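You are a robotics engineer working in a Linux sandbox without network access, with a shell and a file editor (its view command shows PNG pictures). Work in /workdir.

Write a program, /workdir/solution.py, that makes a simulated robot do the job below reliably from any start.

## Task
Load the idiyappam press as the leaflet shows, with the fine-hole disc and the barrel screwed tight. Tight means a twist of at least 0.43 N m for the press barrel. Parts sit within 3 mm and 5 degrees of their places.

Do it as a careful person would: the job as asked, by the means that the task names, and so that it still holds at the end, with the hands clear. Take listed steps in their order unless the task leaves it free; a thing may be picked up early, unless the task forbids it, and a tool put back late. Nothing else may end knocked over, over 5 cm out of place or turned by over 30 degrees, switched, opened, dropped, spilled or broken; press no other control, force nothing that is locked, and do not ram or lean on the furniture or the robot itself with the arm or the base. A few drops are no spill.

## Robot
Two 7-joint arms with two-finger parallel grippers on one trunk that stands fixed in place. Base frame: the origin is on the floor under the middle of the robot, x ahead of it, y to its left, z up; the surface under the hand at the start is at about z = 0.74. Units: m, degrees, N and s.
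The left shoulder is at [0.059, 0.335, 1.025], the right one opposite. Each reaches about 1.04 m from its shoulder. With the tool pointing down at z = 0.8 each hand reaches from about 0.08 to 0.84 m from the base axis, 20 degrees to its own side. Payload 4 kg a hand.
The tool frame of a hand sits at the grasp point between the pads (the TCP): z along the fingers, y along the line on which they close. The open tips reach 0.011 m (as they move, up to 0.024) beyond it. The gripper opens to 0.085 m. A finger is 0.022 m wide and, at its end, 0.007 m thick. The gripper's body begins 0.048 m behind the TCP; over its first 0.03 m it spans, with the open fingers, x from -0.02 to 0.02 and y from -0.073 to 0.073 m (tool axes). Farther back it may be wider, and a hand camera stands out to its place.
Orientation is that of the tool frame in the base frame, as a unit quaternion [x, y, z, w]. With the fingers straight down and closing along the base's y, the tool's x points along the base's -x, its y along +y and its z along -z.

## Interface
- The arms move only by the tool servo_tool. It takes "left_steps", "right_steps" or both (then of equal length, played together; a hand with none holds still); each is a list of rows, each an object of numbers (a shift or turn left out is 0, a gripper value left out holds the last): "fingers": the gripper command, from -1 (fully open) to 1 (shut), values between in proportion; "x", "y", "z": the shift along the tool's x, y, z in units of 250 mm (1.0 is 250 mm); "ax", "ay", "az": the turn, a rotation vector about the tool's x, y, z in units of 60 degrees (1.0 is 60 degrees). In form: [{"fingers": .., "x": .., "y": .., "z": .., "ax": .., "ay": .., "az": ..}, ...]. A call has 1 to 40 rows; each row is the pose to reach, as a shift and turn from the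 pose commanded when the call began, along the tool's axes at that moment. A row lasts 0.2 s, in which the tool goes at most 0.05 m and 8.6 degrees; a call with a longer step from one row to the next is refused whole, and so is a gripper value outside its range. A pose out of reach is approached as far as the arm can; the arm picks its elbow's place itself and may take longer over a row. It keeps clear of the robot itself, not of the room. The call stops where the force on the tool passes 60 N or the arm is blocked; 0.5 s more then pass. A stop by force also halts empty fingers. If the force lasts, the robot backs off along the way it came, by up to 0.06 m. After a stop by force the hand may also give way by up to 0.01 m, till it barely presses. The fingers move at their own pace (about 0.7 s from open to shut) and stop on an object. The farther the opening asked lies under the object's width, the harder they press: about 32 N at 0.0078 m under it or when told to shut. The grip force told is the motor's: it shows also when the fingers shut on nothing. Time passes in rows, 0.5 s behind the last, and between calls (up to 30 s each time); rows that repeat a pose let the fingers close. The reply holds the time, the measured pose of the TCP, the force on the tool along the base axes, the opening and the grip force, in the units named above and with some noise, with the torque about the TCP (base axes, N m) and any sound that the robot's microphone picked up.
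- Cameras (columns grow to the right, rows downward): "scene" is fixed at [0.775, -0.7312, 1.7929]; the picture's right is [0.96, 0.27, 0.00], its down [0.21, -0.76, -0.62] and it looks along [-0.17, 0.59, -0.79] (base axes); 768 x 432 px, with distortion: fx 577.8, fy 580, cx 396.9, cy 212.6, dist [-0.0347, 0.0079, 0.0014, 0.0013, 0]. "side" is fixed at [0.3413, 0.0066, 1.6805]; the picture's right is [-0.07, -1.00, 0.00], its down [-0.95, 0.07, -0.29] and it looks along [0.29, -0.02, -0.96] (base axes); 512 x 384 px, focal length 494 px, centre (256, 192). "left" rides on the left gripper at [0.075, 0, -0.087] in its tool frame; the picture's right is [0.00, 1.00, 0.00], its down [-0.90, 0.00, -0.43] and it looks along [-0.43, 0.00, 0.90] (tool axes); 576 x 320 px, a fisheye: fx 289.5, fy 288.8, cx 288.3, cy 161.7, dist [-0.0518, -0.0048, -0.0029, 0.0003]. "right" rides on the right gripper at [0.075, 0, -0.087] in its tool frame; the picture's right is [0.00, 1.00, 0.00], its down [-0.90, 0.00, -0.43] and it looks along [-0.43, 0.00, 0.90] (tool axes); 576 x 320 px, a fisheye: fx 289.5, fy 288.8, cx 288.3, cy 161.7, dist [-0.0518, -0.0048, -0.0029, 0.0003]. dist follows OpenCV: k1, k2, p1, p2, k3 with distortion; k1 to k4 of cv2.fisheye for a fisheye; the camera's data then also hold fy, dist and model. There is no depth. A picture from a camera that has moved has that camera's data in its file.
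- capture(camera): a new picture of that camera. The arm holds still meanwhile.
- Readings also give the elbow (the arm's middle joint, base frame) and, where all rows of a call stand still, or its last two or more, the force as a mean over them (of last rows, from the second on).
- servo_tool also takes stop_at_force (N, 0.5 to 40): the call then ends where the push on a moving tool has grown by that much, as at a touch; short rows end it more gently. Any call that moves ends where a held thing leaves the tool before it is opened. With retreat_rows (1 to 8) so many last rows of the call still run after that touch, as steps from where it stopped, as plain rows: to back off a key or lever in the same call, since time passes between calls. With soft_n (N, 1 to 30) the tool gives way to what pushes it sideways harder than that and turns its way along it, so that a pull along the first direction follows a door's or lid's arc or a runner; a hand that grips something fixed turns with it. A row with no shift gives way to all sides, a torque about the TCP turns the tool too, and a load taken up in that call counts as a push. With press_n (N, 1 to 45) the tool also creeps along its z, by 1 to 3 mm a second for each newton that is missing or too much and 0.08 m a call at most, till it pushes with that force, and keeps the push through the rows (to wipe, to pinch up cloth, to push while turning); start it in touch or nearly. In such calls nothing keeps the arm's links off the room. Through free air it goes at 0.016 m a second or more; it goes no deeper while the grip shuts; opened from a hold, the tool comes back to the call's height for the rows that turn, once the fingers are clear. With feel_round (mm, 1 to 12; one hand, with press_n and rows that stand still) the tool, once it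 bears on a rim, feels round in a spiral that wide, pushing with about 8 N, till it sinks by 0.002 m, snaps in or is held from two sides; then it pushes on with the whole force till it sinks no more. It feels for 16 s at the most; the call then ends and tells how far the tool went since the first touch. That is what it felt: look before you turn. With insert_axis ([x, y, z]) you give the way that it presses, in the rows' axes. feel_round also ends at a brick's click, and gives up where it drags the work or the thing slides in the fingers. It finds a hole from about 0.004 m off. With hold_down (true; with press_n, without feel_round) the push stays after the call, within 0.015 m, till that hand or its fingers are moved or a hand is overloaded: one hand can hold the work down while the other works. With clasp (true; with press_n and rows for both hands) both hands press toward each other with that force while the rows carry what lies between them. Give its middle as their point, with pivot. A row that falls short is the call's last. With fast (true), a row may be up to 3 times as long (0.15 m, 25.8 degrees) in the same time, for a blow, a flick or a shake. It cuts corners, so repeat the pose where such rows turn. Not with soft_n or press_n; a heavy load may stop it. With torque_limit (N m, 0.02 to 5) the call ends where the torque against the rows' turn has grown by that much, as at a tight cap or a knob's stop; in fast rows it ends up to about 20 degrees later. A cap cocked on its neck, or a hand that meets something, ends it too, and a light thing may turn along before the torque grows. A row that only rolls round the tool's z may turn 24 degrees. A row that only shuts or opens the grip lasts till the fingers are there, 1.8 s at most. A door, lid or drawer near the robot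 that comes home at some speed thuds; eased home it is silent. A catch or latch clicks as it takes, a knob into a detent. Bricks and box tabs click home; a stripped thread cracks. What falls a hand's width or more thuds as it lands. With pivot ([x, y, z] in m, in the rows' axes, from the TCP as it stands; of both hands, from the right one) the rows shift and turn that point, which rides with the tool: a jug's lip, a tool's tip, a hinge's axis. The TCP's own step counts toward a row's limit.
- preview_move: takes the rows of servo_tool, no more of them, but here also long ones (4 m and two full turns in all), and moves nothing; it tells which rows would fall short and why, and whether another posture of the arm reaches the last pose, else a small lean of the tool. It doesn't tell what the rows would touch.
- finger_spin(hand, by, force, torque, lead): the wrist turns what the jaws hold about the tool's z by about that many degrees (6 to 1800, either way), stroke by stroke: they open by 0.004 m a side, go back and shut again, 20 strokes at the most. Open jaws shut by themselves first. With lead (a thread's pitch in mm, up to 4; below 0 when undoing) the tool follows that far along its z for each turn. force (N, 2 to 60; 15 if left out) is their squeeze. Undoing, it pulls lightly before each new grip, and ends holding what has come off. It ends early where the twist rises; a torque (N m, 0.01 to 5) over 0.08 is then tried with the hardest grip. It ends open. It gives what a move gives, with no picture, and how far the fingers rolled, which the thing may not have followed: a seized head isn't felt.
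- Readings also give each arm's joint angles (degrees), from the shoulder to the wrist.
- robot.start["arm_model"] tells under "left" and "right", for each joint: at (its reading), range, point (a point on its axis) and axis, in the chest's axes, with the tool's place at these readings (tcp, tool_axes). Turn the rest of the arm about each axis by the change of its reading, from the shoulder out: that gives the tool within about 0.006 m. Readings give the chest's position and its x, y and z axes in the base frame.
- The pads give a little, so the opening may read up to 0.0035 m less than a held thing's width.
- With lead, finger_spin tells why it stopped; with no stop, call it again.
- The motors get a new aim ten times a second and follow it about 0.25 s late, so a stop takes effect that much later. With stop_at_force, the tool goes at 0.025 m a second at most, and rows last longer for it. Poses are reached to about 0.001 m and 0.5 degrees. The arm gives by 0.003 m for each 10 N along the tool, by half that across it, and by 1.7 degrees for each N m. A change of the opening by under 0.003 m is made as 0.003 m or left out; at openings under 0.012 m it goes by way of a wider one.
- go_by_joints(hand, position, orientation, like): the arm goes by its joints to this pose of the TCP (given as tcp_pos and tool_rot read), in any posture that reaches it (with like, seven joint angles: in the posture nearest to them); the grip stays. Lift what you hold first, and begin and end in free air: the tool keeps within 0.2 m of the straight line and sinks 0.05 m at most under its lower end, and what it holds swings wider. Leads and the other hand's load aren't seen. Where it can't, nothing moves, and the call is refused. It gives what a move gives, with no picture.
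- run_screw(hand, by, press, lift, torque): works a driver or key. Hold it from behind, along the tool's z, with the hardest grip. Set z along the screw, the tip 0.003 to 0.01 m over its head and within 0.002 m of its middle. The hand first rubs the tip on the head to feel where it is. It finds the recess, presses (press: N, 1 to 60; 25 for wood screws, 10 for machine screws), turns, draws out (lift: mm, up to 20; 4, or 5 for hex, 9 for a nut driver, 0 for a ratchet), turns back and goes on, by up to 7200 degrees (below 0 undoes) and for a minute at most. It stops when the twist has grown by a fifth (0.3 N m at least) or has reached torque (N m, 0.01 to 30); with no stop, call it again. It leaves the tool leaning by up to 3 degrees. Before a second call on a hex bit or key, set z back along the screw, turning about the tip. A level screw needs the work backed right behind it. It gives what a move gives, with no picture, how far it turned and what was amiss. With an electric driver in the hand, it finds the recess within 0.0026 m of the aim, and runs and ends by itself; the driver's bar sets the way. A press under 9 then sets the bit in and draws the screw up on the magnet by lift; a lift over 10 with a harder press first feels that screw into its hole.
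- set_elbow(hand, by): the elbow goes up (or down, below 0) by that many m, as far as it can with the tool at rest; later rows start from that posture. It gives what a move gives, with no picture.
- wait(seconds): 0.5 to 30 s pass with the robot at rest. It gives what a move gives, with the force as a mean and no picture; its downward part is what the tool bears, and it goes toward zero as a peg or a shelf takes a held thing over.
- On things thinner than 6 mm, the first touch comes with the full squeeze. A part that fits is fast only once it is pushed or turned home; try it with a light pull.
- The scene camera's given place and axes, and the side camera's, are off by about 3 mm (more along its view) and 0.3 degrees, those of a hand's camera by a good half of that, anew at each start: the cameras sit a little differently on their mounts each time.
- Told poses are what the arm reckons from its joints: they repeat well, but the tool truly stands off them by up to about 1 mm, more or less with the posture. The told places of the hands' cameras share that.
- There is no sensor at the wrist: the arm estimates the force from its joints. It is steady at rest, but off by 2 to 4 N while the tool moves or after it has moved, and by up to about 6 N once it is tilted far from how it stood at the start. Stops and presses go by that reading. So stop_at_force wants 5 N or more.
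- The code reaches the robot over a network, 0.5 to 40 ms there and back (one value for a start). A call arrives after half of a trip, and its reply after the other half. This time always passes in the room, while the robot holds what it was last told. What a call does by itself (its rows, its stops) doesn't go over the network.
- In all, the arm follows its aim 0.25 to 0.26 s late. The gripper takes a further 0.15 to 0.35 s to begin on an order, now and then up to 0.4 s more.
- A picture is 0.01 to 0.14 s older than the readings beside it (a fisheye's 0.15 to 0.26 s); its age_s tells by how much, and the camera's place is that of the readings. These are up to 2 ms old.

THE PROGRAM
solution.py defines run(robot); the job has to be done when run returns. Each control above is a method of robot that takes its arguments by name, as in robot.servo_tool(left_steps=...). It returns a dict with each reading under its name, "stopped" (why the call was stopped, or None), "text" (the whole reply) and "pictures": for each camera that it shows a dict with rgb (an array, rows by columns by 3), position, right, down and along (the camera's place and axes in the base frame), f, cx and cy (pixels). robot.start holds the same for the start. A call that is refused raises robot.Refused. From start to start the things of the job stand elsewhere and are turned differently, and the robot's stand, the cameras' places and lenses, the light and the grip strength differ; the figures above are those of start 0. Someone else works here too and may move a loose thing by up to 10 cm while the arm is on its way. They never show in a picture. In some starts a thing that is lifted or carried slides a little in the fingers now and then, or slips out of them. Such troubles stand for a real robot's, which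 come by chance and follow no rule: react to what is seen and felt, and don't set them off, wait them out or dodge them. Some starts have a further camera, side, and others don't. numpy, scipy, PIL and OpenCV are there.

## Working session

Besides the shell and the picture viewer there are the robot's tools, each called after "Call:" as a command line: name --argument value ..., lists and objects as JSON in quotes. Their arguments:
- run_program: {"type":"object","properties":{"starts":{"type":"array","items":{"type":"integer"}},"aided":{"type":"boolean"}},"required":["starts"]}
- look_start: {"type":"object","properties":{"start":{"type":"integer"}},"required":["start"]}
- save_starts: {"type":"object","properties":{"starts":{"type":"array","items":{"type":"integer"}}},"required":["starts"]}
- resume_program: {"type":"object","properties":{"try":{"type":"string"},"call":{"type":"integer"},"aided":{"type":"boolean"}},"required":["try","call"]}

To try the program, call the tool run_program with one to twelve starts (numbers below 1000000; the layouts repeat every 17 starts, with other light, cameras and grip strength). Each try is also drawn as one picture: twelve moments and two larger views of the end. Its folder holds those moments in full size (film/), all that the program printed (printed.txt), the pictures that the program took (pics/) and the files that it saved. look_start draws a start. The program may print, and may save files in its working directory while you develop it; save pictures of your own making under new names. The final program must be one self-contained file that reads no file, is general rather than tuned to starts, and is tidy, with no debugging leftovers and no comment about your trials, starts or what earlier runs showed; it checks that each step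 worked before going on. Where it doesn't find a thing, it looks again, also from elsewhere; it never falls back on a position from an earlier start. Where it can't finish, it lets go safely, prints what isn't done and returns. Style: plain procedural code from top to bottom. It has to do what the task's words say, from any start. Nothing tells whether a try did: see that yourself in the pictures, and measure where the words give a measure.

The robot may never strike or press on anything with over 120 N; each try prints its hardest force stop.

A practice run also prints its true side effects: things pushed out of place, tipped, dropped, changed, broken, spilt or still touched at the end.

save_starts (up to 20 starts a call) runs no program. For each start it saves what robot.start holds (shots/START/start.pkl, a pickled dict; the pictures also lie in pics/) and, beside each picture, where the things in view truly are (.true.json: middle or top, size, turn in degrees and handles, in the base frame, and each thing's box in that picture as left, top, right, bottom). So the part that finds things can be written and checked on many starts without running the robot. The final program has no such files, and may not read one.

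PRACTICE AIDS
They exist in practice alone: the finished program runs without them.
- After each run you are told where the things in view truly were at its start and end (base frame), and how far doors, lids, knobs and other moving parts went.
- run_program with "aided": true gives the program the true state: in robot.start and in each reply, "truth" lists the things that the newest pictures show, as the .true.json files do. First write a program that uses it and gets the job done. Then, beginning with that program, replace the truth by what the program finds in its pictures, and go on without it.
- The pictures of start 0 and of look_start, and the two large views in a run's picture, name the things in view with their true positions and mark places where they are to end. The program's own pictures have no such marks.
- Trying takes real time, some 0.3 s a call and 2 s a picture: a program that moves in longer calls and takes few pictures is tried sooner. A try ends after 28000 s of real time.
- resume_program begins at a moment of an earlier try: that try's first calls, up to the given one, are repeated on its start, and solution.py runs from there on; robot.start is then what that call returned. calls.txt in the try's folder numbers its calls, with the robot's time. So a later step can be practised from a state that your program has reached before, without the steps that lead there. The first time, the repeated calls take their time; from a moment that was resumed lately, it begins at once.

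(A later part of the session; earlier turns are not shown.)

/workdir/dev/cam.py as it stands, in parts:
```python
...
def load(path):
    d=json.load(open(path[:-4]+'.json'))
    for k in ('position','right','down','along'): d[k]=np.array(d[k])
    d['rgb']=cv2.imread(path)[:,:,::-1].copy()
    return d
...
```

View /workdir/v/a.png

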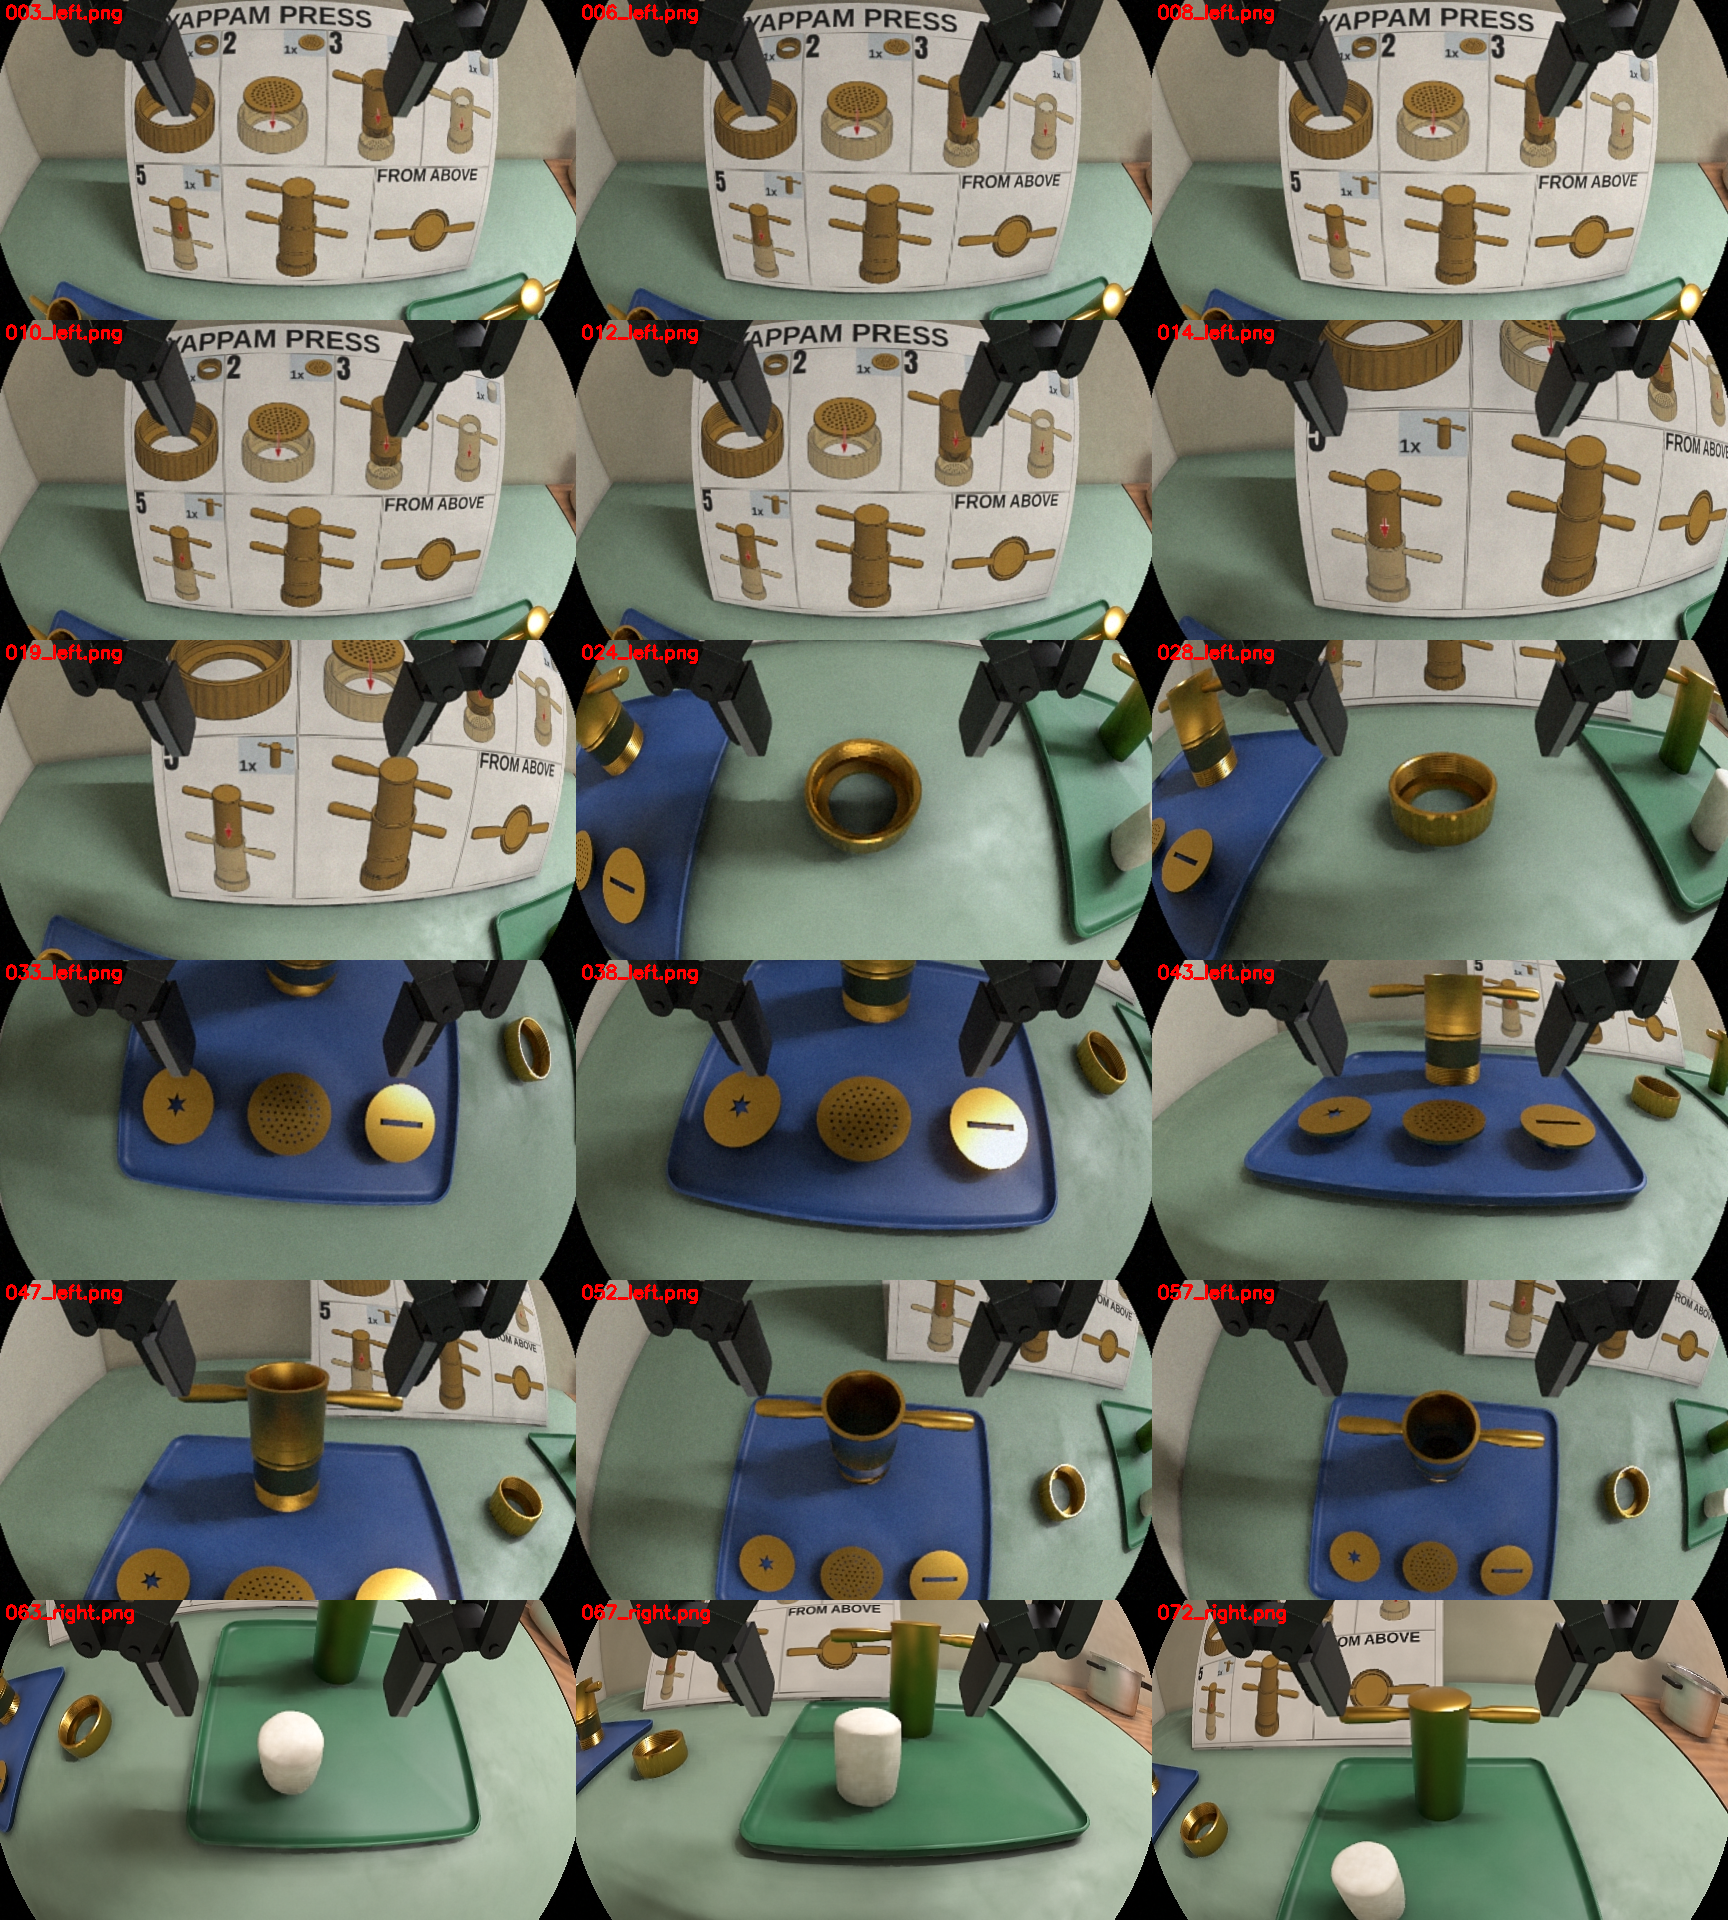

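```bash
cd /workdir; cat > dev/lay.py <<'E'
import json,glob,pickle,numpy as np
np.set_printoptions(suppress=True,linewidth=220,precision=3)
for s in range(17):
    T={}
    for f in glob.glob(f'shots/{s}/pics/*.true.json'):
        for t in json.load(open(f))['things']: T[t['name']]=t
    st=pickle.load(open(f'shots/{s}/start.pkl','rb'))
    g=lambda n:(np.array(T[n]['centre'][:2]) if n in T else None)
    def corner(n,side):
        t=T[n];a=np.radians(t['yaw']);u=np.array([np.cos(a),np.sin(a)]);v=np.array([-np.sin(a),np.cos(a)])
        return np.array(t['centre'][:2])+side*u*t['size'][0]/2-v*t['size'][1]/2
    sh=np.array([.059,.335])
    print(s,'ring',g('press ring'),'bcorner',corner('blue tray',1),'gcorner',corner('green tray',-1),'barrel',g('press barrel'),round(np.linalg.norm(g('press barrel')-sh),3),'pl',g('press plunger'),round(np.linalg.norm(g('press plunger')-sh*[1,-1]),3), 'j7',st['left_joint angles'][6],st['right_joint angles'][6], sorted(set(T)-{'press ring','blue tray','green tray','press barrel','press plunger','dough roll','star disc','slot disc','fine-hole disc'}))
print(st['arm_model']['left']); print(st['arm_model']['right']); print(st.keys())
E
python3 dev/lay.py
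```

```text
0 ring [0.661 0.002] bcorner [0.537 0.104] gcorner [ 0.567 -0.12 ] barrel [0.707 0.21 ] 0.66 pl [ 0.72  -0.233] 0.669 j7 161.3 141.5 []
1 ring [ 0.598 -0.039] bcorner [0.486 0.098] gcorner [ 0.521 -0.109] barrel [0.656 0.203] 0.611 pl [ 0.65  -0.248] 0.597 j7 148.3 142.4 ['leaflet']
2 ring [0.597 0.052] bcorner [0.509 0.123] gcorner [ 0.506 -0.07 ] barrel [0.671 0.24 ] 0.619 pl [ 0.657 -0.186] 0.616 j7 144.7 139.1 []
3 ring [ 0.652 -0.071] bcorner [0.542 0.038] gcorner [ 0.554 -0.185] barrel [0.698 0.163] 0.662 pl [ 0.699 -0.308] 0.641 j7 148.4 -152.0 []
4 ring [0.645 0.004] bcorner [0.569 0.05 ] gcorner [ 0.545 -0.122] barrel [0.705 0.196] 0.661 pl [ 0.704 -0.226] 0.654 j7 147.3 146.6 []
5 ring [0.645 0.   ] bcorner [0.571 0.061] gcorner [ 0.555 -0.128] barrel [0.698 0.216] 0.65 pl [ 0.714 -0.232] 0.663 j7 131.5 139.7 []
6 ring [ 0.711 -0.038] bcorner [0.566 0.115] gcorner [ 0.616 -0.108] barrel [0.751 0.189] 0.707 pl [ 0.765 -0.226] 0.714 j7 148.4 144.6 []
7 ring [ 0.577 -0.037] bcorner [0.507 0.064] gcorner [ 0.523 -0.11 ] barrel [0.66  0.192] 0.618 pl [ 0.656 -0.244] 0.604 j7 140.5 141.5 []
8 ring [ 0.66  -0.072] bcorner [0.52  0.028] gcorner [ 0.549 -0.178] barrel [0.694 0.128] 0.668 pl [ 0.702 -0.29 ] 0.645 j7 142.3 143.7 []
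9 ring [0.652 0.045] bcorner [0.561 0.13 ] gcorner [ 0.573 -0.07 ] barrel [0.712 0.261] 0.657 pl [ 0.702 -0.209] 0.655 j7 148.2 141.4 []
10 ring [ 0.696 -0.036] bcorner [0.617 0.059] gcorner [ 0.614 -0.124] barrel [0.762 0.198] 0.716 pl [ 0.767 -0.237] 0.715 j7 153.0 141.5 []
11 ring [ 0.661 -0.079] bcorner [ 0.573 -0.013] gcorner [ 0.551 -0.178] barrel [0.702 0.141] 0.672 pl [ 0.708 -0.285] 0.651 j7 140.5 138.1 ['leaflet']
12 ring [ 0.665 -0.065] bcorner [0.522 0.07 ] gcorner [ 0.51  -0.193] barrel [0.705 0.151] 0.672 pl [ 0.689 -0.255] 0.635 j7 145.6 143.5 []
13 ring [ 0.633 -0.03 ] bcorner [0.541 0.094] gcorner [ 0.564 -0.109] barrel [0.709 0.202] 0.663 pl [ 0.699 -0.242] 0.647 j7 155.2 139.0 []
14 ring [0.694 0.087] bcorner [0.576 0.213] gcorner [ 0.585 -0.036] barrel [0.749 0.312] 0.69 pl [ 0.756 -0.12 ] 0.729 j7 149.7 141.5 []
15 ring [0.684 0.081] bcorner [0.579 0.212] gcorner [ 0.583 -0.008] barrel [0.749 0.317] 0.69 pl [ 0.744 -0.11 ] 0.721 j7 148.6 141.4 []
16 ring [0.568 0.011] bcorner [0.503 0.107] gcorner [ 0.513 -0.067] barrel [0.657 0.236] 0.606 pl [ 0.661 -0.186] 0.62 j7 142.5 144.0 ['leaflet']
{'at': [-13.18, 31.34, -49.47, 82.58, 23.93, 77.02, 142.54], 'range': [[-175.0, 175.0], [-126.0, 126.0], [-175.0, 175.0], [2.0, 145.0], [-175.0, 175.0], [-117.0, 117.0], [-175.0, 175.0]], 'point': [[0.06, 0.33, -0.1284], [0.0588, 0.3352, 0.0], [0.1639, 0.3664, 0.1797], [0.2673, 0.3864, 0.3619], [0.4254, 0.2578, 0.3175], [0.5072, 0.1948, 0.2937], [0.507, 0.1947, 0.1263]], 'axis': [[0.0, 0.0, -1.0], [-0.2281, 0.9736, 0.0], [0.5064, 0.1186, 0.8541], [0.4839, 0.7807, -0.3954], [0.7732, -0.593, -0.2248], [0.6086, 0.7935, -0.0001], [-0.0003, 0.0001, -1.0]], 'slides': [False, False, False, False, False, False, False], 'tcp': [0.507, 0.1947, -0.0158], 'tool_axes': [[-1.0,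 0.0005, 0.0003], [0.0005, 1.0, 0.0001], [-0.0003, 0.0001, -1.0]]}
{'at': [-13.41, 29.88, -49.83, 79.05, 22.71, 81.35, 144.02], 'range': [[-175.0, 175.0], [-126.0, 126.0], [-175.0, 175.0], [2.0, 145.0], [-175.0, 175.0], [-117.0, 117.0], [-175.0, 175.0]], 'point': [[0.06, -0.33, -0.1284], [0.0588, -0.3352, 0.0], [0.1592, -0.3657, 0.1824], [0.258, -0.3851, 0.3673], [0.4216, -0.2591, 0.3383], [0.5063, -0.1975, 0.3223], [0.5063, -0.1975, 0.1548]], 'axis': [[0.0, 0.0, 1.0], [0.2319, 0.9727, 0.0], [-0.4846, 0.1155, -0.8671], [-0.4949, 0.7811, 0.3807], [-0.8002, -0.5805, 0.1507], [-0.5873, 0.8093, -0.001], [-0.0004, 0.001, 1.0]], 'slides': [False, False, False, False, False, False, False], 'tcp': [0.5063, -0.1976, 0.0128], 'tool_axes': [[-1.0, 0.0001, -0.0004], [0.0001, 1.0, -0.001], [0.0004, -0.001, -1.0]]}
dict_keys(['stopped', 'text', 'clock', 'left_tcp_pos', 'left_tool_rot', 'left_contact_force', 'left_moment', 'left_finger_gap', 'left_grip_force', 'left_joint angles', 'left_elbow', 'right_tcp_pos', 'right_tool_rot', 'right_contact_force', 'right_moment', 'right_finger_gap', 'right_grip_force', 'right_joint angles', 'right_elbow', 'chest position', 'chest axes', 'pictures', 'arm_model'])
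```

```bash
cd /workdir; ls runs/012_start0 runs/012_start0/pics; cat runs/012_start0/pics/0[1-9]*_left.json | head -c 1200; echo; tail -5 runs/012_start0/calls.txt; cat runs/007_start0/printed.txt | cut -c1-250 | head -30; cat runs/006_start0/printed.txt | cut -c1-250 | head -40
```

```text
runs/012_start0:
calls.txt
film
film.png
pics
printed.txt
solution.py

runs/012_start0/pics:
079_left.json
079_left.png
081_left.json
081_left.png
089_left.json
089_left.png
092_left.json
092_left.png
096_left.json
096_left.png
{"position": [0.4936, -0.0487, 0.8872], "right": [-0.9962, 0.0877, -0.0026], "down": [0.0782, 0.8996, 0.4297], "along": [0.0401, 0.4278, -0.903], "f": 289.5, "cx": 288.3, "cy": 161.7, "fy": 288.8, "dist": [-0.0518, -0.0048, -0.0029, 0.0003], "model": "fisheye", "age_s": 0.224}{"position": [0.4936, -0.0487, 0.8872], "right": [-0.9962, 0.0877, -0.0026], "down": [0.0781, 0.8996, 0.4297], "along": [0.0401, 0.4278, -0.903], "f": 289.5, "cx": 288.3, "cy": 161.7, "fy": 288.8, "dist": [-0.0518, -0.0048, -0.0029, 0.0003], "model": "fisheye", "age_s": 0.223}{"position": [0.4916, -0.0496, 0.8697], "right": [-0.9961, 0.0883, 0.0009], "down": [0.0798, 0.8955, 0.438], "along": [0.0379, 0.4364, -0.899], "f": 289.5, "cx": 288.3, "cy": 161.7, "fy": 288.8, "dist": [-0.0518, -0.0048, -0.0029, 0.0003], "model": "fisheye", "age_s": 0.215}{"position": [0.4916, -0.0496, 0.8697], "right": [-0.9961, 0.0884, 0.0009], "down": [0.0799, 0.8955, 0.438], "along": [0.0379, 0.4364, -0.899], "f": 289.5, "cx": 288.3, "cy": 161.7, "fy": 288.8, "dist": [-0.0518, -0.0048, -0.0029, 0.0003], "model": "fisheye", "age_s": 0.215}{"position": [0.4912, -0.0481, 0.8967], "right": [-0.9961, 0.0881, -0.0025], "down": [0.0784, 0.
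77 73.4 s wait
78 73.4 s capture
79 74.4 s servo_tool
80 75.4 s wait
81 75.4 s capture
grip 0.0700 left [0.5016 0.0244 0.8112] [0.  0.  0.3] stop None F [0.9, -1.7, 0.3] M [0.2, -0.03, -0.06] gap 0.07 0.2 j7 167.3 t 228.9
go   [0.5024 0.024  0.8514] left [0.5032 0.0239 0.838 ] [0.  0.  0.3] stop None F [1.1, 0.8, -2.7] M [-0.17, -0.03, -0.08] gap 0.07 0.1 j7 161.6 t 230.0
go   [0.5024 0.024  0.8714] left [0.5023 0.0244 0.8715] [-0.1  0.   0.2] stop None F [0.5, -1.0, -1.5] M [0.15, -0.06, 0.08] gap 0.07 0.2 j7 160.3 t 230.9
go   [0.5024 0.024  0.8714] left [0.5029 0.0239 0.8708] [  0.1   0.1 123.9] stop None F [1.6, 1.3, -0.2] M [-0.1, 0.17, -0.09] gap 0.07 0.0 j7 53.8 t 234.9
go   [0.5024 0.024  0.83  ] left [0.5019 0.0243 0.8304] [  0.   -0.3 123.8] stop None F [2.9, -0.1, -1.4] M [-0.06, 0.44, 0.0] gap 0.07 0.1 j7 55.3 t 236.0
grip 0.0000 left [0.502  0.0242 0.8304] [  0.   -0.3 123.8] stop None F [2.1, -0.1, -1.3] M [-0.02, 0.26, -0.06] gap 0.05 31.1 j7 55.3 t 237.7
turn left [0.502  0.0236 0.8277] [ 0.1 -0.2 67.8] stop None F [-1.6, 2.1, 11.9] M [0.01, 0.39, 0.01] gap 0.05 31.8 j7 102.1 t 241.3
     [('ring', [0.502, 0.025, 0.751], 50.0), ('barrel', [0.502, 0.025, 0.794], -110.0)]
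grip 0.0700 left [0.5019 0.0236 0.8277] [ 0.1 -0.2 67.8] stop None F [1.3, 1.1, 0.2] M [-0.09, 0.33, -0.02] gap 0.0704 0.0 j7 102.0 t 243.5
go   [0.5024 0.024  0.9014] left [0.5029 0.0244 0.8957] [ 0.1 -0.2 67.8] stop None F [1.6, -1.9, -0.3] M [0.26, 0.17, -0.12] gap 0.0704 0.0 j7 99.3 t 244.6
go   [0.5024 0.024  0.9014] left [0.5027 0.0243 0.9004] [  -0.2   -0.  -179.9] stop None F [-0.1, -1.2, 0.2] M [0.29, -0.11, -0.01] gap 0.0704 0.0 j7 0.3 t 248.3
go   [0.45 0.25 0.95] left [0.4497 0.2498 0.9504] [-0.1  0.  90.2] stop None F [0.6, 0.4, -1.4] M [-0.1, -0.03, -0.03] gap 0.0704 0.0 j7 100.5 t 251.5
[[ 0.21  0.87  0.45]
 [ 0.37 -0.5   0.78]
 [ 0.91  0.   -0.42]]
go   [ 0.42 -0.2   0.95] right [ 0.4196 -0.1995  0.9503] [  0.    0.  -60.1] stop None F [1.2, -2.6, 0.6] M [0.22, 0.12, -0.05] gap 0.0852 0.1 j7 76.6 t 253.8
go   [ 0.42 -0.2   0.95] right [ 0.4207 -0.2006  0.95  ] [  -0.     0.3 -119.8] stop None F [-0.4, 0.2, -0.4] M [-0.18, -0.03, -0.03] gap 0.0852 0.1 j7 26.1 t 256.1
go   [ 0.4635 -0.0417  0.8248] right [ 0.4634 -0.042   0.8242] [  66.7   38.2 -104.9] stop None F [-2.8, 0.5, 0.4] M [-0.13, 0.02, -0.48] gap 0.0852 0.2 j7 58.7 t 258.8
[-25.7, 73.2, -48.9, 138.0, 21.7, -46.9, 58.7] [0.418, -0.5109, 1.151]
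go   [ 0.4771 -0.0182  0.761 ] right [ 0.4766 -0.0177  0.7605] [  66.9   38.6 -104.8] stop None F [-1.8, 0.9, 0.2] M [-0.07, 0.16, -0.21] gap 0.0852 0.0 j7 60.5 t 263.4
go   [0.4997 0.0211 0.761 ] right [0.4997 0.0219 0.7618] [  66.6   38.8 -104.5] stop None F [-3.2, 0.6, 0.7] M [-0.05, 0.1, -0.56] gap 0.0852 0.1 j7 58.3 t 267.0
[-15.6, 82.1, -46.7, 124.9, 22.5, -46.7, 58.3] [0.459, -0.449, 1.087]
go   [0.395  0.0188 1.0142] left [0.3944 0.0191 1.0138] [ 0.  -0.2 -0.1] stop None F [0.9, 0.5, -0.8] M [0.02, 0.21, -0.02] gap 0.0704 0.0 j7 146.9 t 272.3
go   [0.395  0.0188 0.9142] left [0.3938 0.0187 0.9147] [ -7.9 -29.2 -29.2] stop None F [2.6, -1.9, -0.6] M [0.18, 0.14, 0.08] gap 0.0704 0.1 j7 152.7 t 274.2
grip 0.0700 left [0.5016 0.0244 0.8112] [0.  0.  0.3] stop None F [0.9, -1.7, 0.3] M [0.2, -0.03, -0.06] gap 0.07 0.2 j7 167.3 t 228.9
go   [0.5024 0.024  0.8514] left [0.5032 0.0239 0.838 ] [0.  0.  0.3] stop None F [1.1, 0.8, -2.7] M [-0.17, -0.03, -0.08] gap 0.07 0.1 j7 161.6 t 230.0
go   [0.5024 0.024  0.8664] left [0.5025 0.0243 0.8664] [-0.1  0.   0.2] stop None F [0.5, -0.9, -1.7] M [0.14, -0.05, 0.04] gap 0.07 0.2 j7 160.5 t 230.9
go   [0.5024 0.024  0.8664] left [0.5025 0.0237 0.8661] [   0.2   -0.3 -146.2] stop None F [2.7, -0.3, -2.4] M [-0.03, 0.39, -0.11] gap 0.07 0.0 j7 -25.0 t 236.1
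go   [0.5024 0.024  0.8134] left [0.5051 0.0198 0.84  ] [   0.5   -0.6 -146.4] stop None F [-4.3, -2.0, 46.8] M [-0.22, 0.26, 0.06] gap 0.0876 24.0 j7 -24.0 t 237.3
grip 0.0000 left [0.5043 0.0206 0.8397] [   0.6   -1.7 -146.3] stop None F [-4.4, -1.6, 46.2] M [0.0, 0.27, 0.17] gap 0.088 24.6 j7 -23.2 t 238.4
turn left [0.5032 0.0245 0.853 ] [   0.3   -0.  -165.7] stop None F [-9.8, 2.9, 42.4] M [0.62, 0.17, -0.1] gap 0.05 31.7 j7 -6.1 t 241.5
     [('ring', [0.502, 0.024, 0.751], 51.0), ('barrel', [0.502, 0.024, 0.794], -77.0)]
turn left [0.5033 0.0241 0.853 ] [ -0.3   0.  174.3] stop None F [-3.8, 2.1, 23.9] M [0.34, 0.25, 0.13] gap 0.05 31.2 j7 11.9 t 243.2
     [('ring', [0.502, 0.024, 0.751], 51.0), ('barrel', [0.502, 0.024, 0.794], -97.0)]
turn left [0.5033 0.0238 0.8527] [ -0.3   0.  154. ] stop None F [-3.9, 2.1, 24.0] M [0.1, 0.45, 0.02] gap 0.05 31.1 j7 30.0 t 244.8
     [('ring', [0.502, 0.024, 0.751], 51.0), ('barrel', [0.502, 0.024, 0.794], -117.0)]
turn left [0.5055 0.0241 0.8528] [ -0.6   0.3 134.6] stop None F [-0.9, 0.7, 25.6] M [0.14, 0.04, 0.23] gap 0.05 31.4 j7 47.4 t 246.3
     [('ring', [0.504, 0.025, 0.751], 43.0), ('barrel', [0.504, 0.025, 0.794], -136.0)]
turn left [0.5062 0.0225 0.8528] [ -0.7   0.4 114.5] stop None F [-1.4, -0.3, 27.2] M [-0.04, -0.14, 0.27] gap 0.05 31.3 j7 64.8 t 247.9
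     [('ring', [0.506, 0.024, 0.751], 25.0), ('barrel', [0.506, 0.024, 0.794], -156.0)]
turn left [0.5049 0.0208 0.8528] [-0.5  0.3 94.5] stop None F [-1.8, -1.5, 23.7] M [-0.13, 0.17, 0.29] gap 0.05 31.7 j7 81.6 t 249.5
     [('ring', [0.504, 0.022, 0.751], 5.0), ('barrel', [0.504, 0.022, 0.794], -176.0)]
turn left [0.5044 0.0219 0.8529] [-0.5  0.5 74.5] stop None F [-3.0, -0.2, 25.3] M [0.02, 0.18, 0.22] gap 0.05 31.3 j7 98.5 t 251.1
     [('ring', [0.505, 0.023, 0.751], -14.0), ('barrel', [0.505, 0.023, 0.794], 165.0)]
turn left [0.5043 0.0215 0.8529] [-0.4  0.2 54.3] stop None F [-0.2, -3.5, 20.7] M [0.4, 0.48, 0.07] gap 0.05 31.6 j7 115.1 t 252.6
     [('ring', [0.505, 0.022, 0.751], -34.0), ('barrel', [0.505, 0.022, 0.794], 145.0)]
turn left [0.5047 0.0218 0.8529] [-0.2  0.  34.7] stop None F [-2.8, 0.5, 24.5] M [0.32, 0.42, 0.19] gap 0.05 31.6 j7 131.1 t 254.2
     [('ring', [0.506, 0.022, 0.751], -53.0), ('barrel', [0.506, 0.022, 0.794], 126.0)]
grip 0.0700 left [0.5045 0.0219 0.8529] [ 0.   0.1 34.6] stop None F [0.5, -0.4, -2.7] M [0.04, 0.12, -0.11] gap 0.0708 0.0 j7 130.8 t 256.6
go   [0.5024 0.024  0.8514] left [0.503  0.0244 0.8485] [-0.5 -0.1 34.2] stop None F [-0.7, 1.4, 20.7] M [0.04, 0.1, 0.01] gap 0.0728 9.7 j7 131.6 t 258.1
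go   [0.5024 0.024  0.8664] left [0.4998 0.0263 0.8534] [ 0.   0.2 34.7] stop stopped in row 2 (left hand): the held thing left the tool; the commanded pose is now the measured one F [-0.6, 0.9, -0.9] M [-0.21, -0.06, -0.18] gap 0.0692 0.1 j7 130.6 t
     ['stopped in row 2 (left hand): the held thing left the tool; the commanded pose is now the measured one']
go   [0.5024 0.024  0.8664] left [0.5027 0.0243 0.8668] [  -0.    -0.2 -146. ] stop None F [-0.5, -0.2, -1.9] M [0.02, -0.02, -0.08] gap 0.0692 0.2 j7 -23.8 t 263.3
go   [0.5024 0.024  0.8134] left [0.5031 0.0231 0.8413] [   0.3    0.9 -146. ] stop None F [-11.8, 3.3, 53.4] M [0.47, 0.31, 0.06] gap 0.088 27.0 j7 -23.7 t 264.4
grip 0.0000 left [0.503  0.0234 0.8412] [  -0.2    0.5 -145.9] stop None F [-11.4, 2.8, 52.4] M [0.67, 0.3, 0.1] gap 0.088 26.3 j7 -23.4 t 266.1
turn left [0.507  0.0219 0.835 ] [   1.    -0.7 -165. ] stop None F [-2.7, -1.2, 44.5] M [0.19, -0.2, 0.43] gap 0.088 19.6 j7 -4.9 t 267.6
     [('ring', [0.508, 0.022, 0.751], -69.0), ('barrel', [0.508, 0.022, 0.794], 109.0)]
turn left [0.508  0.0229 0.8347] [ -1.8   0.4 175.4] stop None F [-1.8, -0.4, 44.2] M [0.5, -0.11, 0.53] gap 0.0884 19.1 j7 13.6 t 269.2
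     [('ring', [0.509, 0.023, 0.751], -88.0), ('barrel', [0.509, 0.023, 0.794], 90.0)]
turn left [0.5091 0.0226 0.8349] [ -2.2   0.3 155.2] stop None F [0.7, 3.1, 43.6] M [-0.1, -0.08, 0.45] gap 0.0884 20.0 j7 32.4 t 270.7
     [('ring', [0.511, 0.022, 0.751], -108.0), ('barrel', [0.511, 0.022, 0.794], 70.0)]
turn left [0.5099 0.0213 0.8347] [ -1.9   0.4 135.2] stop None F [1.4, 0.1, 45.3] M [-0.04, -0.1, 0.42] gap 0.0884 19.3 j7 50.5 t 272.3
     [('ring', [0.511, 0.02, 0.751], -128.0), ('barrel', [0.511, 0.02, 0.794], 50.0)]
turn left [0.5098 0.02   0.8347] [ -1.5   0.7 114.9] stop None F [2.3, -0.5, 44.0] M [-0.11, 0.29, 0.56] gap 0.0884 19.3 j7 68.3 t 273.9
```

```bash
mkdir -p /workdir/dev/src; cd /workdir; cat > dev/src/motion.py <<'E'
import numpy as np
import cv2
from scipy.spatial.transform import Rotation

DOWN = np.diag([-1.0, 1.0, -1.0])
SHOULDER = {'left': np.array([0.059, 0.335, 1.025]), 'right': np.array([0.059, -0.335, 1.025])}
SIDE = {'left': 1, 'right': -1}
WRIST_TO_TCP = 0.3095
REACH = 0.722
OPEN = 0.085
now = {'aim': {}}


def heading(degrees):
    return np.array([np.cos(np.radians(degrees)), np.sin(np.radians(degrees))])


def bearing(v):
    return np.degrees(np.arctan2(v[1], v[0]))


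def nearest(angle, wanted, period=360.0):
    return wanted + (angle - wanted + period / 2) % period - period / 2


def pose_of(xy, z, yaw, lean=(0.0, 0.0)):
    return np.array([xy[0], xy[1], z, yaw, lean[0], lean[1]], float)


def axes_of(pose):
    lean = Rotation.from_rotvec([pose[5], -pose[4], 0.0], degrees=True)
    return (lean * Rotation.from_euler('z', pose[3], degrees=True)).as_matrix() @ DOWN


def reading(hand, name):
    return np.array(now['reply'][hand + '_' + name], float)


def measured(hand):
    axes = Rotation.from_quat(reading(hand, 'tool_rot')).as_matrix()
    out = axes[:2, 2]
    lean = np.degrees(np.arctan2(np.linalg.norm(out), -axes[2, 2])) * out / (np.linalg.norm(out) + 1e-12)
    flat = axes_of(pose_of((0, 0), 0, 0, lean)) @ DOWN
    yaw = bearing((flat.T @ axes @ DOWN)[:2, 0])
    place = reading(hand, 'tcp_pos')
    return pose_of(place, place[2], nearest(yaw, now['aim'][hand][3]), lean)


def tip_length(gap):
    return np.sqrt(0.057 ** 2 - (gap / 2 - 0.0055) ** 2) - 0.0324


def in_reach(hand, pose, way=None):
    pose = pose.copy()
    out = pose[:2] - SHOULDER[hand][:2]
    way = out / np.linalg.norm(out) if way is None else way * np.sign(way @ out)
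    for _ in range(70):
        if np.linalg.norm(pose[:3] - WRIST_TO_TCP * axes_of(pose)[:, 2] - SHOULDER[hand]) < REACH:
            break
        pose[4:] += 0.5 * way
    return pose


def play(hand, poses, gap=None, **options):
    start = now['aim'][hand]
    back = axes_of(start).T
    rows = []
    for pose in poses:
        if np.allclose(pose[4:], start[4:]):
            turn = np.array([0.0, 0.0, start[3] - pose[3]])
        else:
            turn = Rotation.from_matrix(back @ axes_of(pose)).as_rotvec(degrees=True)
        values = np.r_[back @ (pose[:3] - start[:3]) / 0.25, turn / 60]
        rows.append(dict(zip(('x', 'y', 'z', 'ax', 'ay', 'az'), values.tolist())))
        if gap is not None:
            rows[-1]['fingers'] = float(np.clip(1 - 2 * gap / OPEN, -1, 1))
    now['reply'] = now['robot'].servo_tool(**{hand + '_steps': rows}, **options)
    now['aim'][hand] = poses[-1].copy()
    if now['reply']['stopped']:
        now['aim'][hand] = measured(hand)
    return not now['reply']['stopped']


def glide(hand, goal, speed=0.2, gap=None, spin=40.0, **options):
    start = now['aim'][hand].copy()
    change = goal - start
    seconds = max(np.linalg.norm(change[:3]) / speed, (abs(change[3]) + np.linalg.norm(change[4:])) / spin)
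    count = max(1, int(np.ceil(seconds / 0.2)))
    poses = [start + change * (i + 1) / count for i in range(count)] + [goal]
    most = 40 if np.allclose(change[4:], 0) else 20
    for first in range(0, len(poses), most):
        if not play(hand, poses[first:first + most], gap, **options):
            return False
    return True


def move(hand, goal, speed=0.2, gap=None, **options):
    for _ in range(3):
        if not glide(hand, goal, speed, gap, **options):
            return False
        actual = measured(hand)
        if np.linalg.norm((actual - goal)[:3]) < 0.0016 and np.abs(actual - goal)[3:].max() < 1.2:
            break
        now['aim'][hand] = actual
    return True


def shifted(hand, dz=0.0, dyaw=0.0):
    return now['aim'][hand] + [0, 0, dz, dyaw, 0, 0]


def fingers(hand, gap):
    play(hand, [now['aim'][hand]] * 3, gap)
    return float(reading(hand, 'finger_gap'))


def rest(seconds=0.5):
    now['reply'] = now['robot'].wait(seconds=seconds)


def snap(hand):
    return now['robot'].capture(camera=hand)['pictures'][hand]


def take_posture(hand, pose):
    like = [-13.0, 31.0, -49.0, 82.0, 23.0, 79.0, 143.0]
    now['reply'] = now['robot'].go_by_joints(
        hand=hand, position=pose[:3].tolist(), like=like,
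        orientation=Rotation.from_matrix(axes_of(pose)).as_quat().tolist())
    now['aim'][hand] = pose.copy()
    now['aim'][hand] = measured(hand)
E
cat > dev/src/hooks.py <<'E'

# ---------------------------------------------------------------- development hooks
import pickle
np.set_printoptions(suppress=True, linewidth=250, precision=4)
DATA = []
TRUTH = {}
NAMES = {'press ring': 'ring', 'fine-hole disc': 'disc', 'press barrel': 'barrel', 'dough roll': 'dough', 'press plunger': 'plunger'}
_play, _snap = play, snap

def _truth(r):
    out = {}
    for t in r.get('truth') or []:
        out[NAMES.get(t['name'], t['name'])] = t
    TRUTH.update(out)
    return out

def play(hand, poses, gap=None, **options):
    ok = _play(hand, poses, gap, **options)
    r = now['reply']
    _truth(r)
    snd = [l for l in r['text'].split('\n') if not l.startswith(('clock', 'left_', 'right_', 'chest', 'left joints', 'right joints', 'stopped'))]
    m = measured(hand)
    print('  %6.1f' % r['clock'], hand[0].upper(), 'aim', poses[-1][:3], np.round(poses[-1][3:], 1), 'err', np.round((m - poses[-1])[:3] * 1000, 1), np.round((m - poses[-1])[3:], 1),
          'gap', r[hand + '_finger_gap'], r[hand + '_grip_force'], 'F', r[hand + '_contact_force'], 'Mz', r[hand + '_moment'][2], 'j7', r[hand + '_joint angles'][6], options or '', ('STOP ' + r['stopped'][:110]) if r['stopped'] else '', snd or '')
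    return ok

def snap(hand, tag=''):
    import sys
    r = now['robot'].capture(camera=hand)
    pic = r['pictures'][hand]
    tr = _truth(r)
    d = {k: v for k, v in pic.items() if k != 'rgb'}
    d['png'] = cv2.imencode('.png', np.ascontiguousarray(pic['rgb'][:, :, ::-1]))[1]
    f = sys._getframe(1)
    d.update(truth=tr, all_truth=dict(TRUTH), hand=hand, tag=tag or now.get('tag', ''), where=f.f_code.co_name + '/' + f.f_back.f_code.co_name, pose=measured(hand), gap=float(reading(hand, 'finger_gap')), clock=now['reply']['clock'])
    DATA.append(d)
    pic['index'] = len(DATA) - 1
    return pic

def _dump():
    pickle.dump(DATA, open('data.pkl', 'wb'))
E
cat > dev/src/aided1.py <<'E'

SPOT = np.array([0.45, 0.0])
PART = {'ring': dict(top=0.762, grasp=0.7635, open=0.085, shut=0.0, width=0.0576),
        'disc': dict(top=0.758, grasp=0.7745, open=0.070, shut=0.044, width=0.049),
        'barrel': dict(top=0.839, grasp=0.822, open=0.080, shut=0.0, width=0.050),
        'dough': dict(top=0.796, grasp=0.801, open=0.070, shut=0.0368, width=0.038),
        'plunger': dict(top=0.846, grasp=0.829, open=0.075, shut=0.0, width=0.042)}

def T(part): return np.array(TRUTH[part]['centre'])

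def look(hand, tag, *parts):
    pic = snap(hand, tag)
    m = measured(hand)
    print('LOOK', len(DATA) - 1, tag, ' | '.join('%s %s yaw %s tilt %s tool %s' % (p, T(p), TRUTH[p]['yaw'], TRUTH[p]['tilt'], np.round(axes_of(m).T @ (T(p) - m[:3]) * 1000, 1)) for p in parts if p in TRUTH))

def grasp_yaw(hand, part):
    if part == 'barrel': return nearest(TRUTH[part]['yaw'], 90, 180) - 30
    if part == 'plunger': return nearest(TRUTH[part]['yaw'], -90, 180)
    if part == 'disc': return nearest(TRUTH[part]['yaw'], 90, 180)
    return 30 * SIDE[hand]

def pick(hand, part):
    P = PART[part]
    for attempt in range(4):
        xy = T(part)[:2]; yaw = grasp_yaw(hand, part)
        way = heading(yaw + 90) if part in ('barrel', 'plunger') else None
        a = now['aim'][hand]
        high = max(0.89, P['top'] + 0.06)
        if a[2] < 0.88 and np.linalg.norm(a[:2] - xy) > 0.01: move(hand, in_reach(hand, pose_of(a, 0.89, a[3])))
        if attempt == 0:
            move(hand, in_reach(hand, pose_of(xy, high, yaw), way), gap=P['open'])
            look(hand, 'high ' + part, part)
        for k in range(4):
            xy = T(part)[:2]; yaw = grasp_yaw(hand, part)
            move(hand, in_reach(hand, pose_of(xy, P['top'] + 0.035, yaw), way), gap=P['open'])
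            look(hand, 'hover ' + part, part)
            if np.linalg.norm(T(part)[:2] - xy) < 0.003: break
            print('!!! MOVED', part)
        ok = move(hand, in_reach(hand, pose_of(xy, P['grasp'], yaw), way), stop_at_force=10)
        look(hand, 'grasp ' + part, part)
        if not ok or np.linalg.norm(T(part)[:2] - xy) > 0.003:
            print('!!! MOVED LATE', part)
            move(hand, in_reach(hand, pose_of(xy, P['top'] + 0.035, yaw), way))
            continue
        gap = fingers(hand, P['shut'])
        look(hand, 'shut ' + part, part)
        return True
    raise RuntimeError('pick')

def carry(hand, part, xy, z, yaw=None, speed=0.1):
    a = now['aim'][hand]
    ok = move(hand, in_reach(hand, pose_of(xy, z, a[3] if yaw is None else yaw)), speed)
    look(hand, 'held ' + part, part)
    if not ok or reading(hand, 'finger_gap') < PART[part]['width'] - 0.004:
        rest(2); look(hand, 'lost ' + part, part)
        raise RuntimeError('!!! LOST ' + part)

def over(hand, part, target, z, yaw=None):
    for k in range(3):
        d = T(target)[:2] - T(part)[:2]
        if k and np.linalg.norm(d) < 0.0011: break
        carry(hand, part, measured(hand)[:2] + d, z, yaw)

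def job():
    take_posture('left', pose_of((0.55, 0.17), 1.0, 0))
    take_posture('right', pose_of((0.55, -0.17), 1.0, 0))
    rest()
    look('left', 'survey', *PART); look('right', 'survey', *PART)
    hand = 'left' if T('ring')[1] > 0 else 'right'
    other = 'right' if hand == 'left' else 'left'
    move(other, pose_of((0.42, 0.3 * SIDE[other]), 0.98, 0))
    pick(hand, 'ring')
    carry(hand, 'ring', now['aim'][hand], 0.785)
    carry(hand, 'ring', SPOT, 0.785)
    carry(hand, 'ring', SPOT, 0.772)
    glide(hand, shifted(hand, -0.015), 0.01, stop_at_force=5)
    fingers(hand, OPEN)
    move(hand, shifted(hand, 0.04)); look(hand, 'placed ring', 'ring')
    move(hand, pose_of(SPOT, 0.9, now['aim'][hand][3]))
    if hand == 'right': move('right', pose_of((0.42, -0.3), 0.98, 0))
    hand = 'left'
    pick(hand, 'disc')
    carry(hand, 'disc', now['aim'][hand], 0.797)
    carry(hand, 'disc', SPOT + [0.0, 0.03], 0.797)
    over(hand, 'disc', 'ring', 0.792)
    glide(hand, shifted(hand, -0.015), 0.005, stop_at_force=5)
    look(hand, 'down disc', 'disc', 'ring')
    fingers(hand, 0.056)
    move(hand, shifted(hand, 0.02)); look(hand, 'placed disc', 'disc', 'ring')
    pick(hand, 'barrel')
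    carry(hand, 'barrel', now['aim'][hand], 0.852)
    carry(hand, 'barrel', SPOT + [0.03, 0.06], 0.852)
    carry(hand, 'barrel', SPOT + [0.0, 0.0], 0.852, now['aim'][hand][3] + 180)
    over(hand, 'barrel', 'ring', 0.847)
    glide(hand, shifted(hand, -0.025), 0.01, stop_at_force=6)
    look(hand, 'down barrel', 'barrel', 'ring')
    for stroke in range(9):
        if stroke:
            fingers(hand, 0.07)
            m = measured(hand); now['aim'][hand] = m
            move(hand, pose_of(m, 0.875, m[3]))
            yaw = nearest(TRUTH['barrel']['yaw'] - 30, 240, 180)
            move(hand, pose_of(m, 0.875, yaw), spin=110)
            look(hand, 'stroke', 'barrel', 'ring')
            yaw = nearest(TRUTH['barrel']['yaw'] - 30, yaw, 180)
            move(hand, pose_of(T('barrel'), 0.875, yaw))
            move(hand, pose_of(T('barrel'), 0.818, yaw), 0.05, stop_at_force=10)
            fingers(hand, 0)
        goal = now['aim'][hand].copy(); goal[3] = 60
        glide(hand, goal, spin=60, press_n=20)
        look(hand, 'turned', 'barrel', 'ring')
    fingers(hand, 0.07)
    m = measured(hand); now['aim'][hand] = m
    move(hand, pose_of(m, 0.875, m[3]))
    yaw = nearest(TRUTH['barrel']['yaw'] - 35, 245, 180)
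    move(hand, pose_of(T('barrel'), 0.875, yaw), spin=110)
    move(hand, pose_of(T('barrel'), 0.822, yaw), 0.05, stop_at_force=10)
    fingers(hand, 0)
    goal = now['aim'][hand].copy(); goal[3] = 245
    glide(hand, goal)
    look(hand, 'ready', 'barrel', 'ring')
    ring = T('ring')[:2]; way = heading(60)
    move('right', pose_of((0.38, -0.22), 0.95, -120), gap=OPEN)
    move('right', pose_of(ring - 0.11 * way, 0.80, -120, 65 * way))
    look('right', 'holder far', 'ring')
    move('right', pose_of(ring - 0.05 * way, 0.762, -120, 65 * way), 0.05)
    look('right', 'holder near', 'ring')
    move('right', pose_of(ring - 0.005 * way, 0.762, -120, 65 * way), stop_at_force=10)
    print(reading('right', 'joint angles'), reading('right', 'elbow'))
    fingers('right', 0)
    rest(1)
    base = reading('left', 'moment')[2], reading('right', 'moment')[2]
    for k in range(20):
        play(hand, [shifted(hand, 0, -2.5)] * 3)
        tw = reading('left', 'moment')[2] - base[0], base[1] - reading('right', 'moment')[2]
        print('twist', np.round(tw, 2), reading('right', 'finger_gap'), TRUTH['barrel']['yaw'], TRUTH['ring']['yaw'])
        if min(tw) > 0.85: break
    look(hand, 'tight', 'barrel', 'ring')
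    glide(hand, shifted(hand, 0, 5))
    fingers(hand, 0.062)
    move(hand, shifted(hand, 0.09), 0.1)
    fingers('right', OPEN)
    move('right', pose_of(ring - 0.05 * way, 0.765, -120, 65 * way), 0.05)
    move('right', pose_of(ring - 0.11 * way, 0.80, -120, 65 * way))
    look(hand, 'after tight', 'barrel', 'ring')
    move('right', pose_of((0.38, -0.22), 0.95, -120))
    move('left', pose_of((0.42, 0.3), 0.98, 90), spin=80)
    hand = 'right'
    pick(hand, 'dough')
    carry(hand, 'dough', now['aim'][hand], 0.82)
    carry(hand, 'dough', SPOT + [0.09, -0.09], 0.82)
    carry(hand, 'dough', SPOT + [0.09, -0.09], 0.915)
    carry(hand, 'dough', SPOT, 0.915)
    over(hand, 'dough', 'barrel', 0.906)
    glide(hand, pose_of(now['aim'][hand], 0.866, now['aim'][hand][3]), 0.02, stop_at_force=5)
    look(hand, 'down dough', 'barrel', 'dough')
    fingers(hand, 0.05)
    rest(1)
    move(hand, shifted(hand, 0.04)); look(hand, 'placed dough', 'barrel', 'dough')
    move(hand, shifted(hand, 0.06)); look(hand, 'placed dough', 'barrel', 'dough')
    pick(hand, 'plunger')
    carry(hand, 'plunger', now['aim'][hand], 0.848)
    yaw = nearest(TRUTH['barrel']['yaw'], -90, 180)
    carry(hand, 'plunger', SPOT + [0.11, -0.07], 0.848)
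    carry(hand, 'plunger', SPOT + [0.11, -0.07], 0.945, yaw)
    carry(hand, 'plunger', SPOT, 0.945)
    over(hand, 'plunger', 'barrel', 0.935)
    glide(hand, pose_of(now['aim'][hand], 0.880, now['aim'][hand][3]), 0.015, stop_at_force=5)
    look(hand, 'down plunger', 'barrel', 'plunger', 'dough')
    fingers(hand, 0.06)
    move(hand, shifted(hand, 0.06)); look(hand, 'placed plunger', *PART)
    move(hand, pose_of((0.42, -0.25), 1.0, 0))

def run(robot):
    now['robot'] = robot; now['reply'] = robot.start
    _truth(robot.start)
    try:
        job()
    except Exception as e:
        import traceback; traceback.print_exc(); print('FAILED', e)
    _dump()
E
cat dev/src/motion.py dev/src/hooks.py dev/src/aided1.py > solution.py; python3 -c "
import solution as s, numpy as np
print(s.axes_of(s.pose_of((0,0),0,-120,65*s.heading(60))))"
```

```text
[[ 0.2113  0.866   0.4532]
 [ 0.366  -0.5     0.7849]
 [ 0.9063  0.     -0.4226]]
```

Call:
run_program --starts '[0]' --aided true

```text
start 0: the program ran to its end; ended at 290 s after 194 calls; force stops 0; side effects: none; picture: runs/013_start0/film.png
truly, at the start (base frame, m): press ring middle [0.661, 0.002, 0.751], turned -84.0 degrees; fine-hole disc middle [0.603, 0.219, 0.757], turned -95.0 degrees; dough roll middle [0.621, -0.192, 0.77], turned -91.0 degrees; press plunger middle [0.72, -0.233, 0.795], turned -91.0 degrees; press barrel middle [0.707, 0.21, 0.791], turned -95.0 degrees; star disc middle [0.609, 0.289, 0.757], turned -95.0 degrees; slot disc middle [0.597, 0.149, 0.757], turned -95.0 degrees; blue tray middle [0.657, 0.214, 0.748], turned -95.0 degrees; green tray middle [0.675, -0.232, 0.745], turned -91.0 degrees
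truly, at the end (base frame, m): press ring middle [0.455, -0.009, 0.751], turned 115.0 degrees; fine-hole disc middle [0.454, -0.008, 0.745], turned 105.0 degrees; dough roll middle [0.621, -0.192, 0.77], turned -91.0 degrees; press plunger middle [0.72, -0.233, 0.795], turned -91.0 degrees; press barrel middle [0.455, -0.009, 0.794], turned -91.0 degrees; slot disc middle [0.597, 0.149, 0.757], turned -95.0 degrees; green tray middle [0.675, -0.232, 0.745], turned -91.0 degrees; blue tray middle [0.658, 0.214, 0.748], turned -95.0 degrees; star disc middle [0.609, 0.289, 0.757], turned -95.0 degrees
.1] [0.1 0.2 0.2] gap 0.0852 0.1 F [-2.2, 1.9, -1.4] Mz -0.41 j7 119.2   
   288.8 R aim [ 0.4    -0.1033  0.8   ] [-120.    32.5   56.3] err [14.8  8.8 -9.9] [ 1.8  0.7 -0.9] gap 0.0852 0.0 F [-3.0, 0.2, 0.7] Mz -0.45 j7 147.4  STOP stopped in row 2 (right hand): the arm was blocked (upper arm on something outside); the commanded pose is now ['right hand out of reach, approached as far as the arm can: row 2 (row 2: joint 2, 4 at its end (1 is at the shoulder); short by 0.021 m and 0.0 degrees)', 'the right upper arm leant on something, up to 62 N', 'hardest press of base, trunk or arm so far: 62 N', 'stops so far: 1']
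LOOK 50 after tight barrel [ 0.455 -0.009  0.794] yaw -91.0 tilt 0 tool [ -1.    1.  117.9] | ring [ 0.455 -0.009  0.751] yaw 115.0 tilt 0 tool [ -1.2   1.  160.9]
   289.7 R aim [ 0.38 -0.22  0.95] [-120.    0.    0.] err [  41.6  116.4 -158.6] [ 2.7 33.7 53.9] gap 0.0852 0.0 F [-4.2, 0.9, -0.9] Mz -0.53 j7 150.6  STOP stopped in row 2 (right hand): the arm was blocked (upper arm on something outside); the commanded pose is now ['right hand out of reach, approached as far as the arm can: row 1 (row 1: joint 2, 4 at its end (1 is at the shoulder); short by 0.022 m and 7.0 degrees)', 'the right upper arm leant on something, up to 62 N', 'hardest press of base, trunk or arm so far: 62 N', 'stops so far: 2']
Traceback (most recent call last):
  File "solution.py", line 350, in run
    job()
    ~~~^^
  File "solution.py", line 319, in job
    move('left', pose_of((0.42, 0.3), 0.98, 90), spin=80)
    ~~~~^^^^^^^^^^^^^^^^^^^^^^^^^^^^^^^^^^^^^^^^^^^^^^^^^
  File "solution.py", line 99, in move
    if not glide(hand, goal, speed, gap, **options):
           ~~~~~^^^^^^^^^^^^^^^^^^^^^^^^^^^^^^^^^^^
  File "solution.py", line 92, in glide
    if not play(hand, poses[first:first + most], gap, **options):
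           ~~~~^^^^^^^^^^^^^^^^^^^^^^^^^^^^^^^^^^^^^^^^^^^^^^^^^
  File "solution.py", line 149, in play
    ok = _play(hand, poses, gap, **options)
  File "solution.py", line 77, in play
    now['reply'] = now['robot'].servo_tool(**{hand + '_steps': rows}, **options)
                   ~~~~~~~~~~~~~~~~~~~~~~~^^^^^^^^^^^^^^^^^^^^^^^^^^^^^^^^^^^^^^
Refused: row 1 steps farther than a row can; nothing moved
FAILED row 1 steps farther than a row can; nothing moved
```

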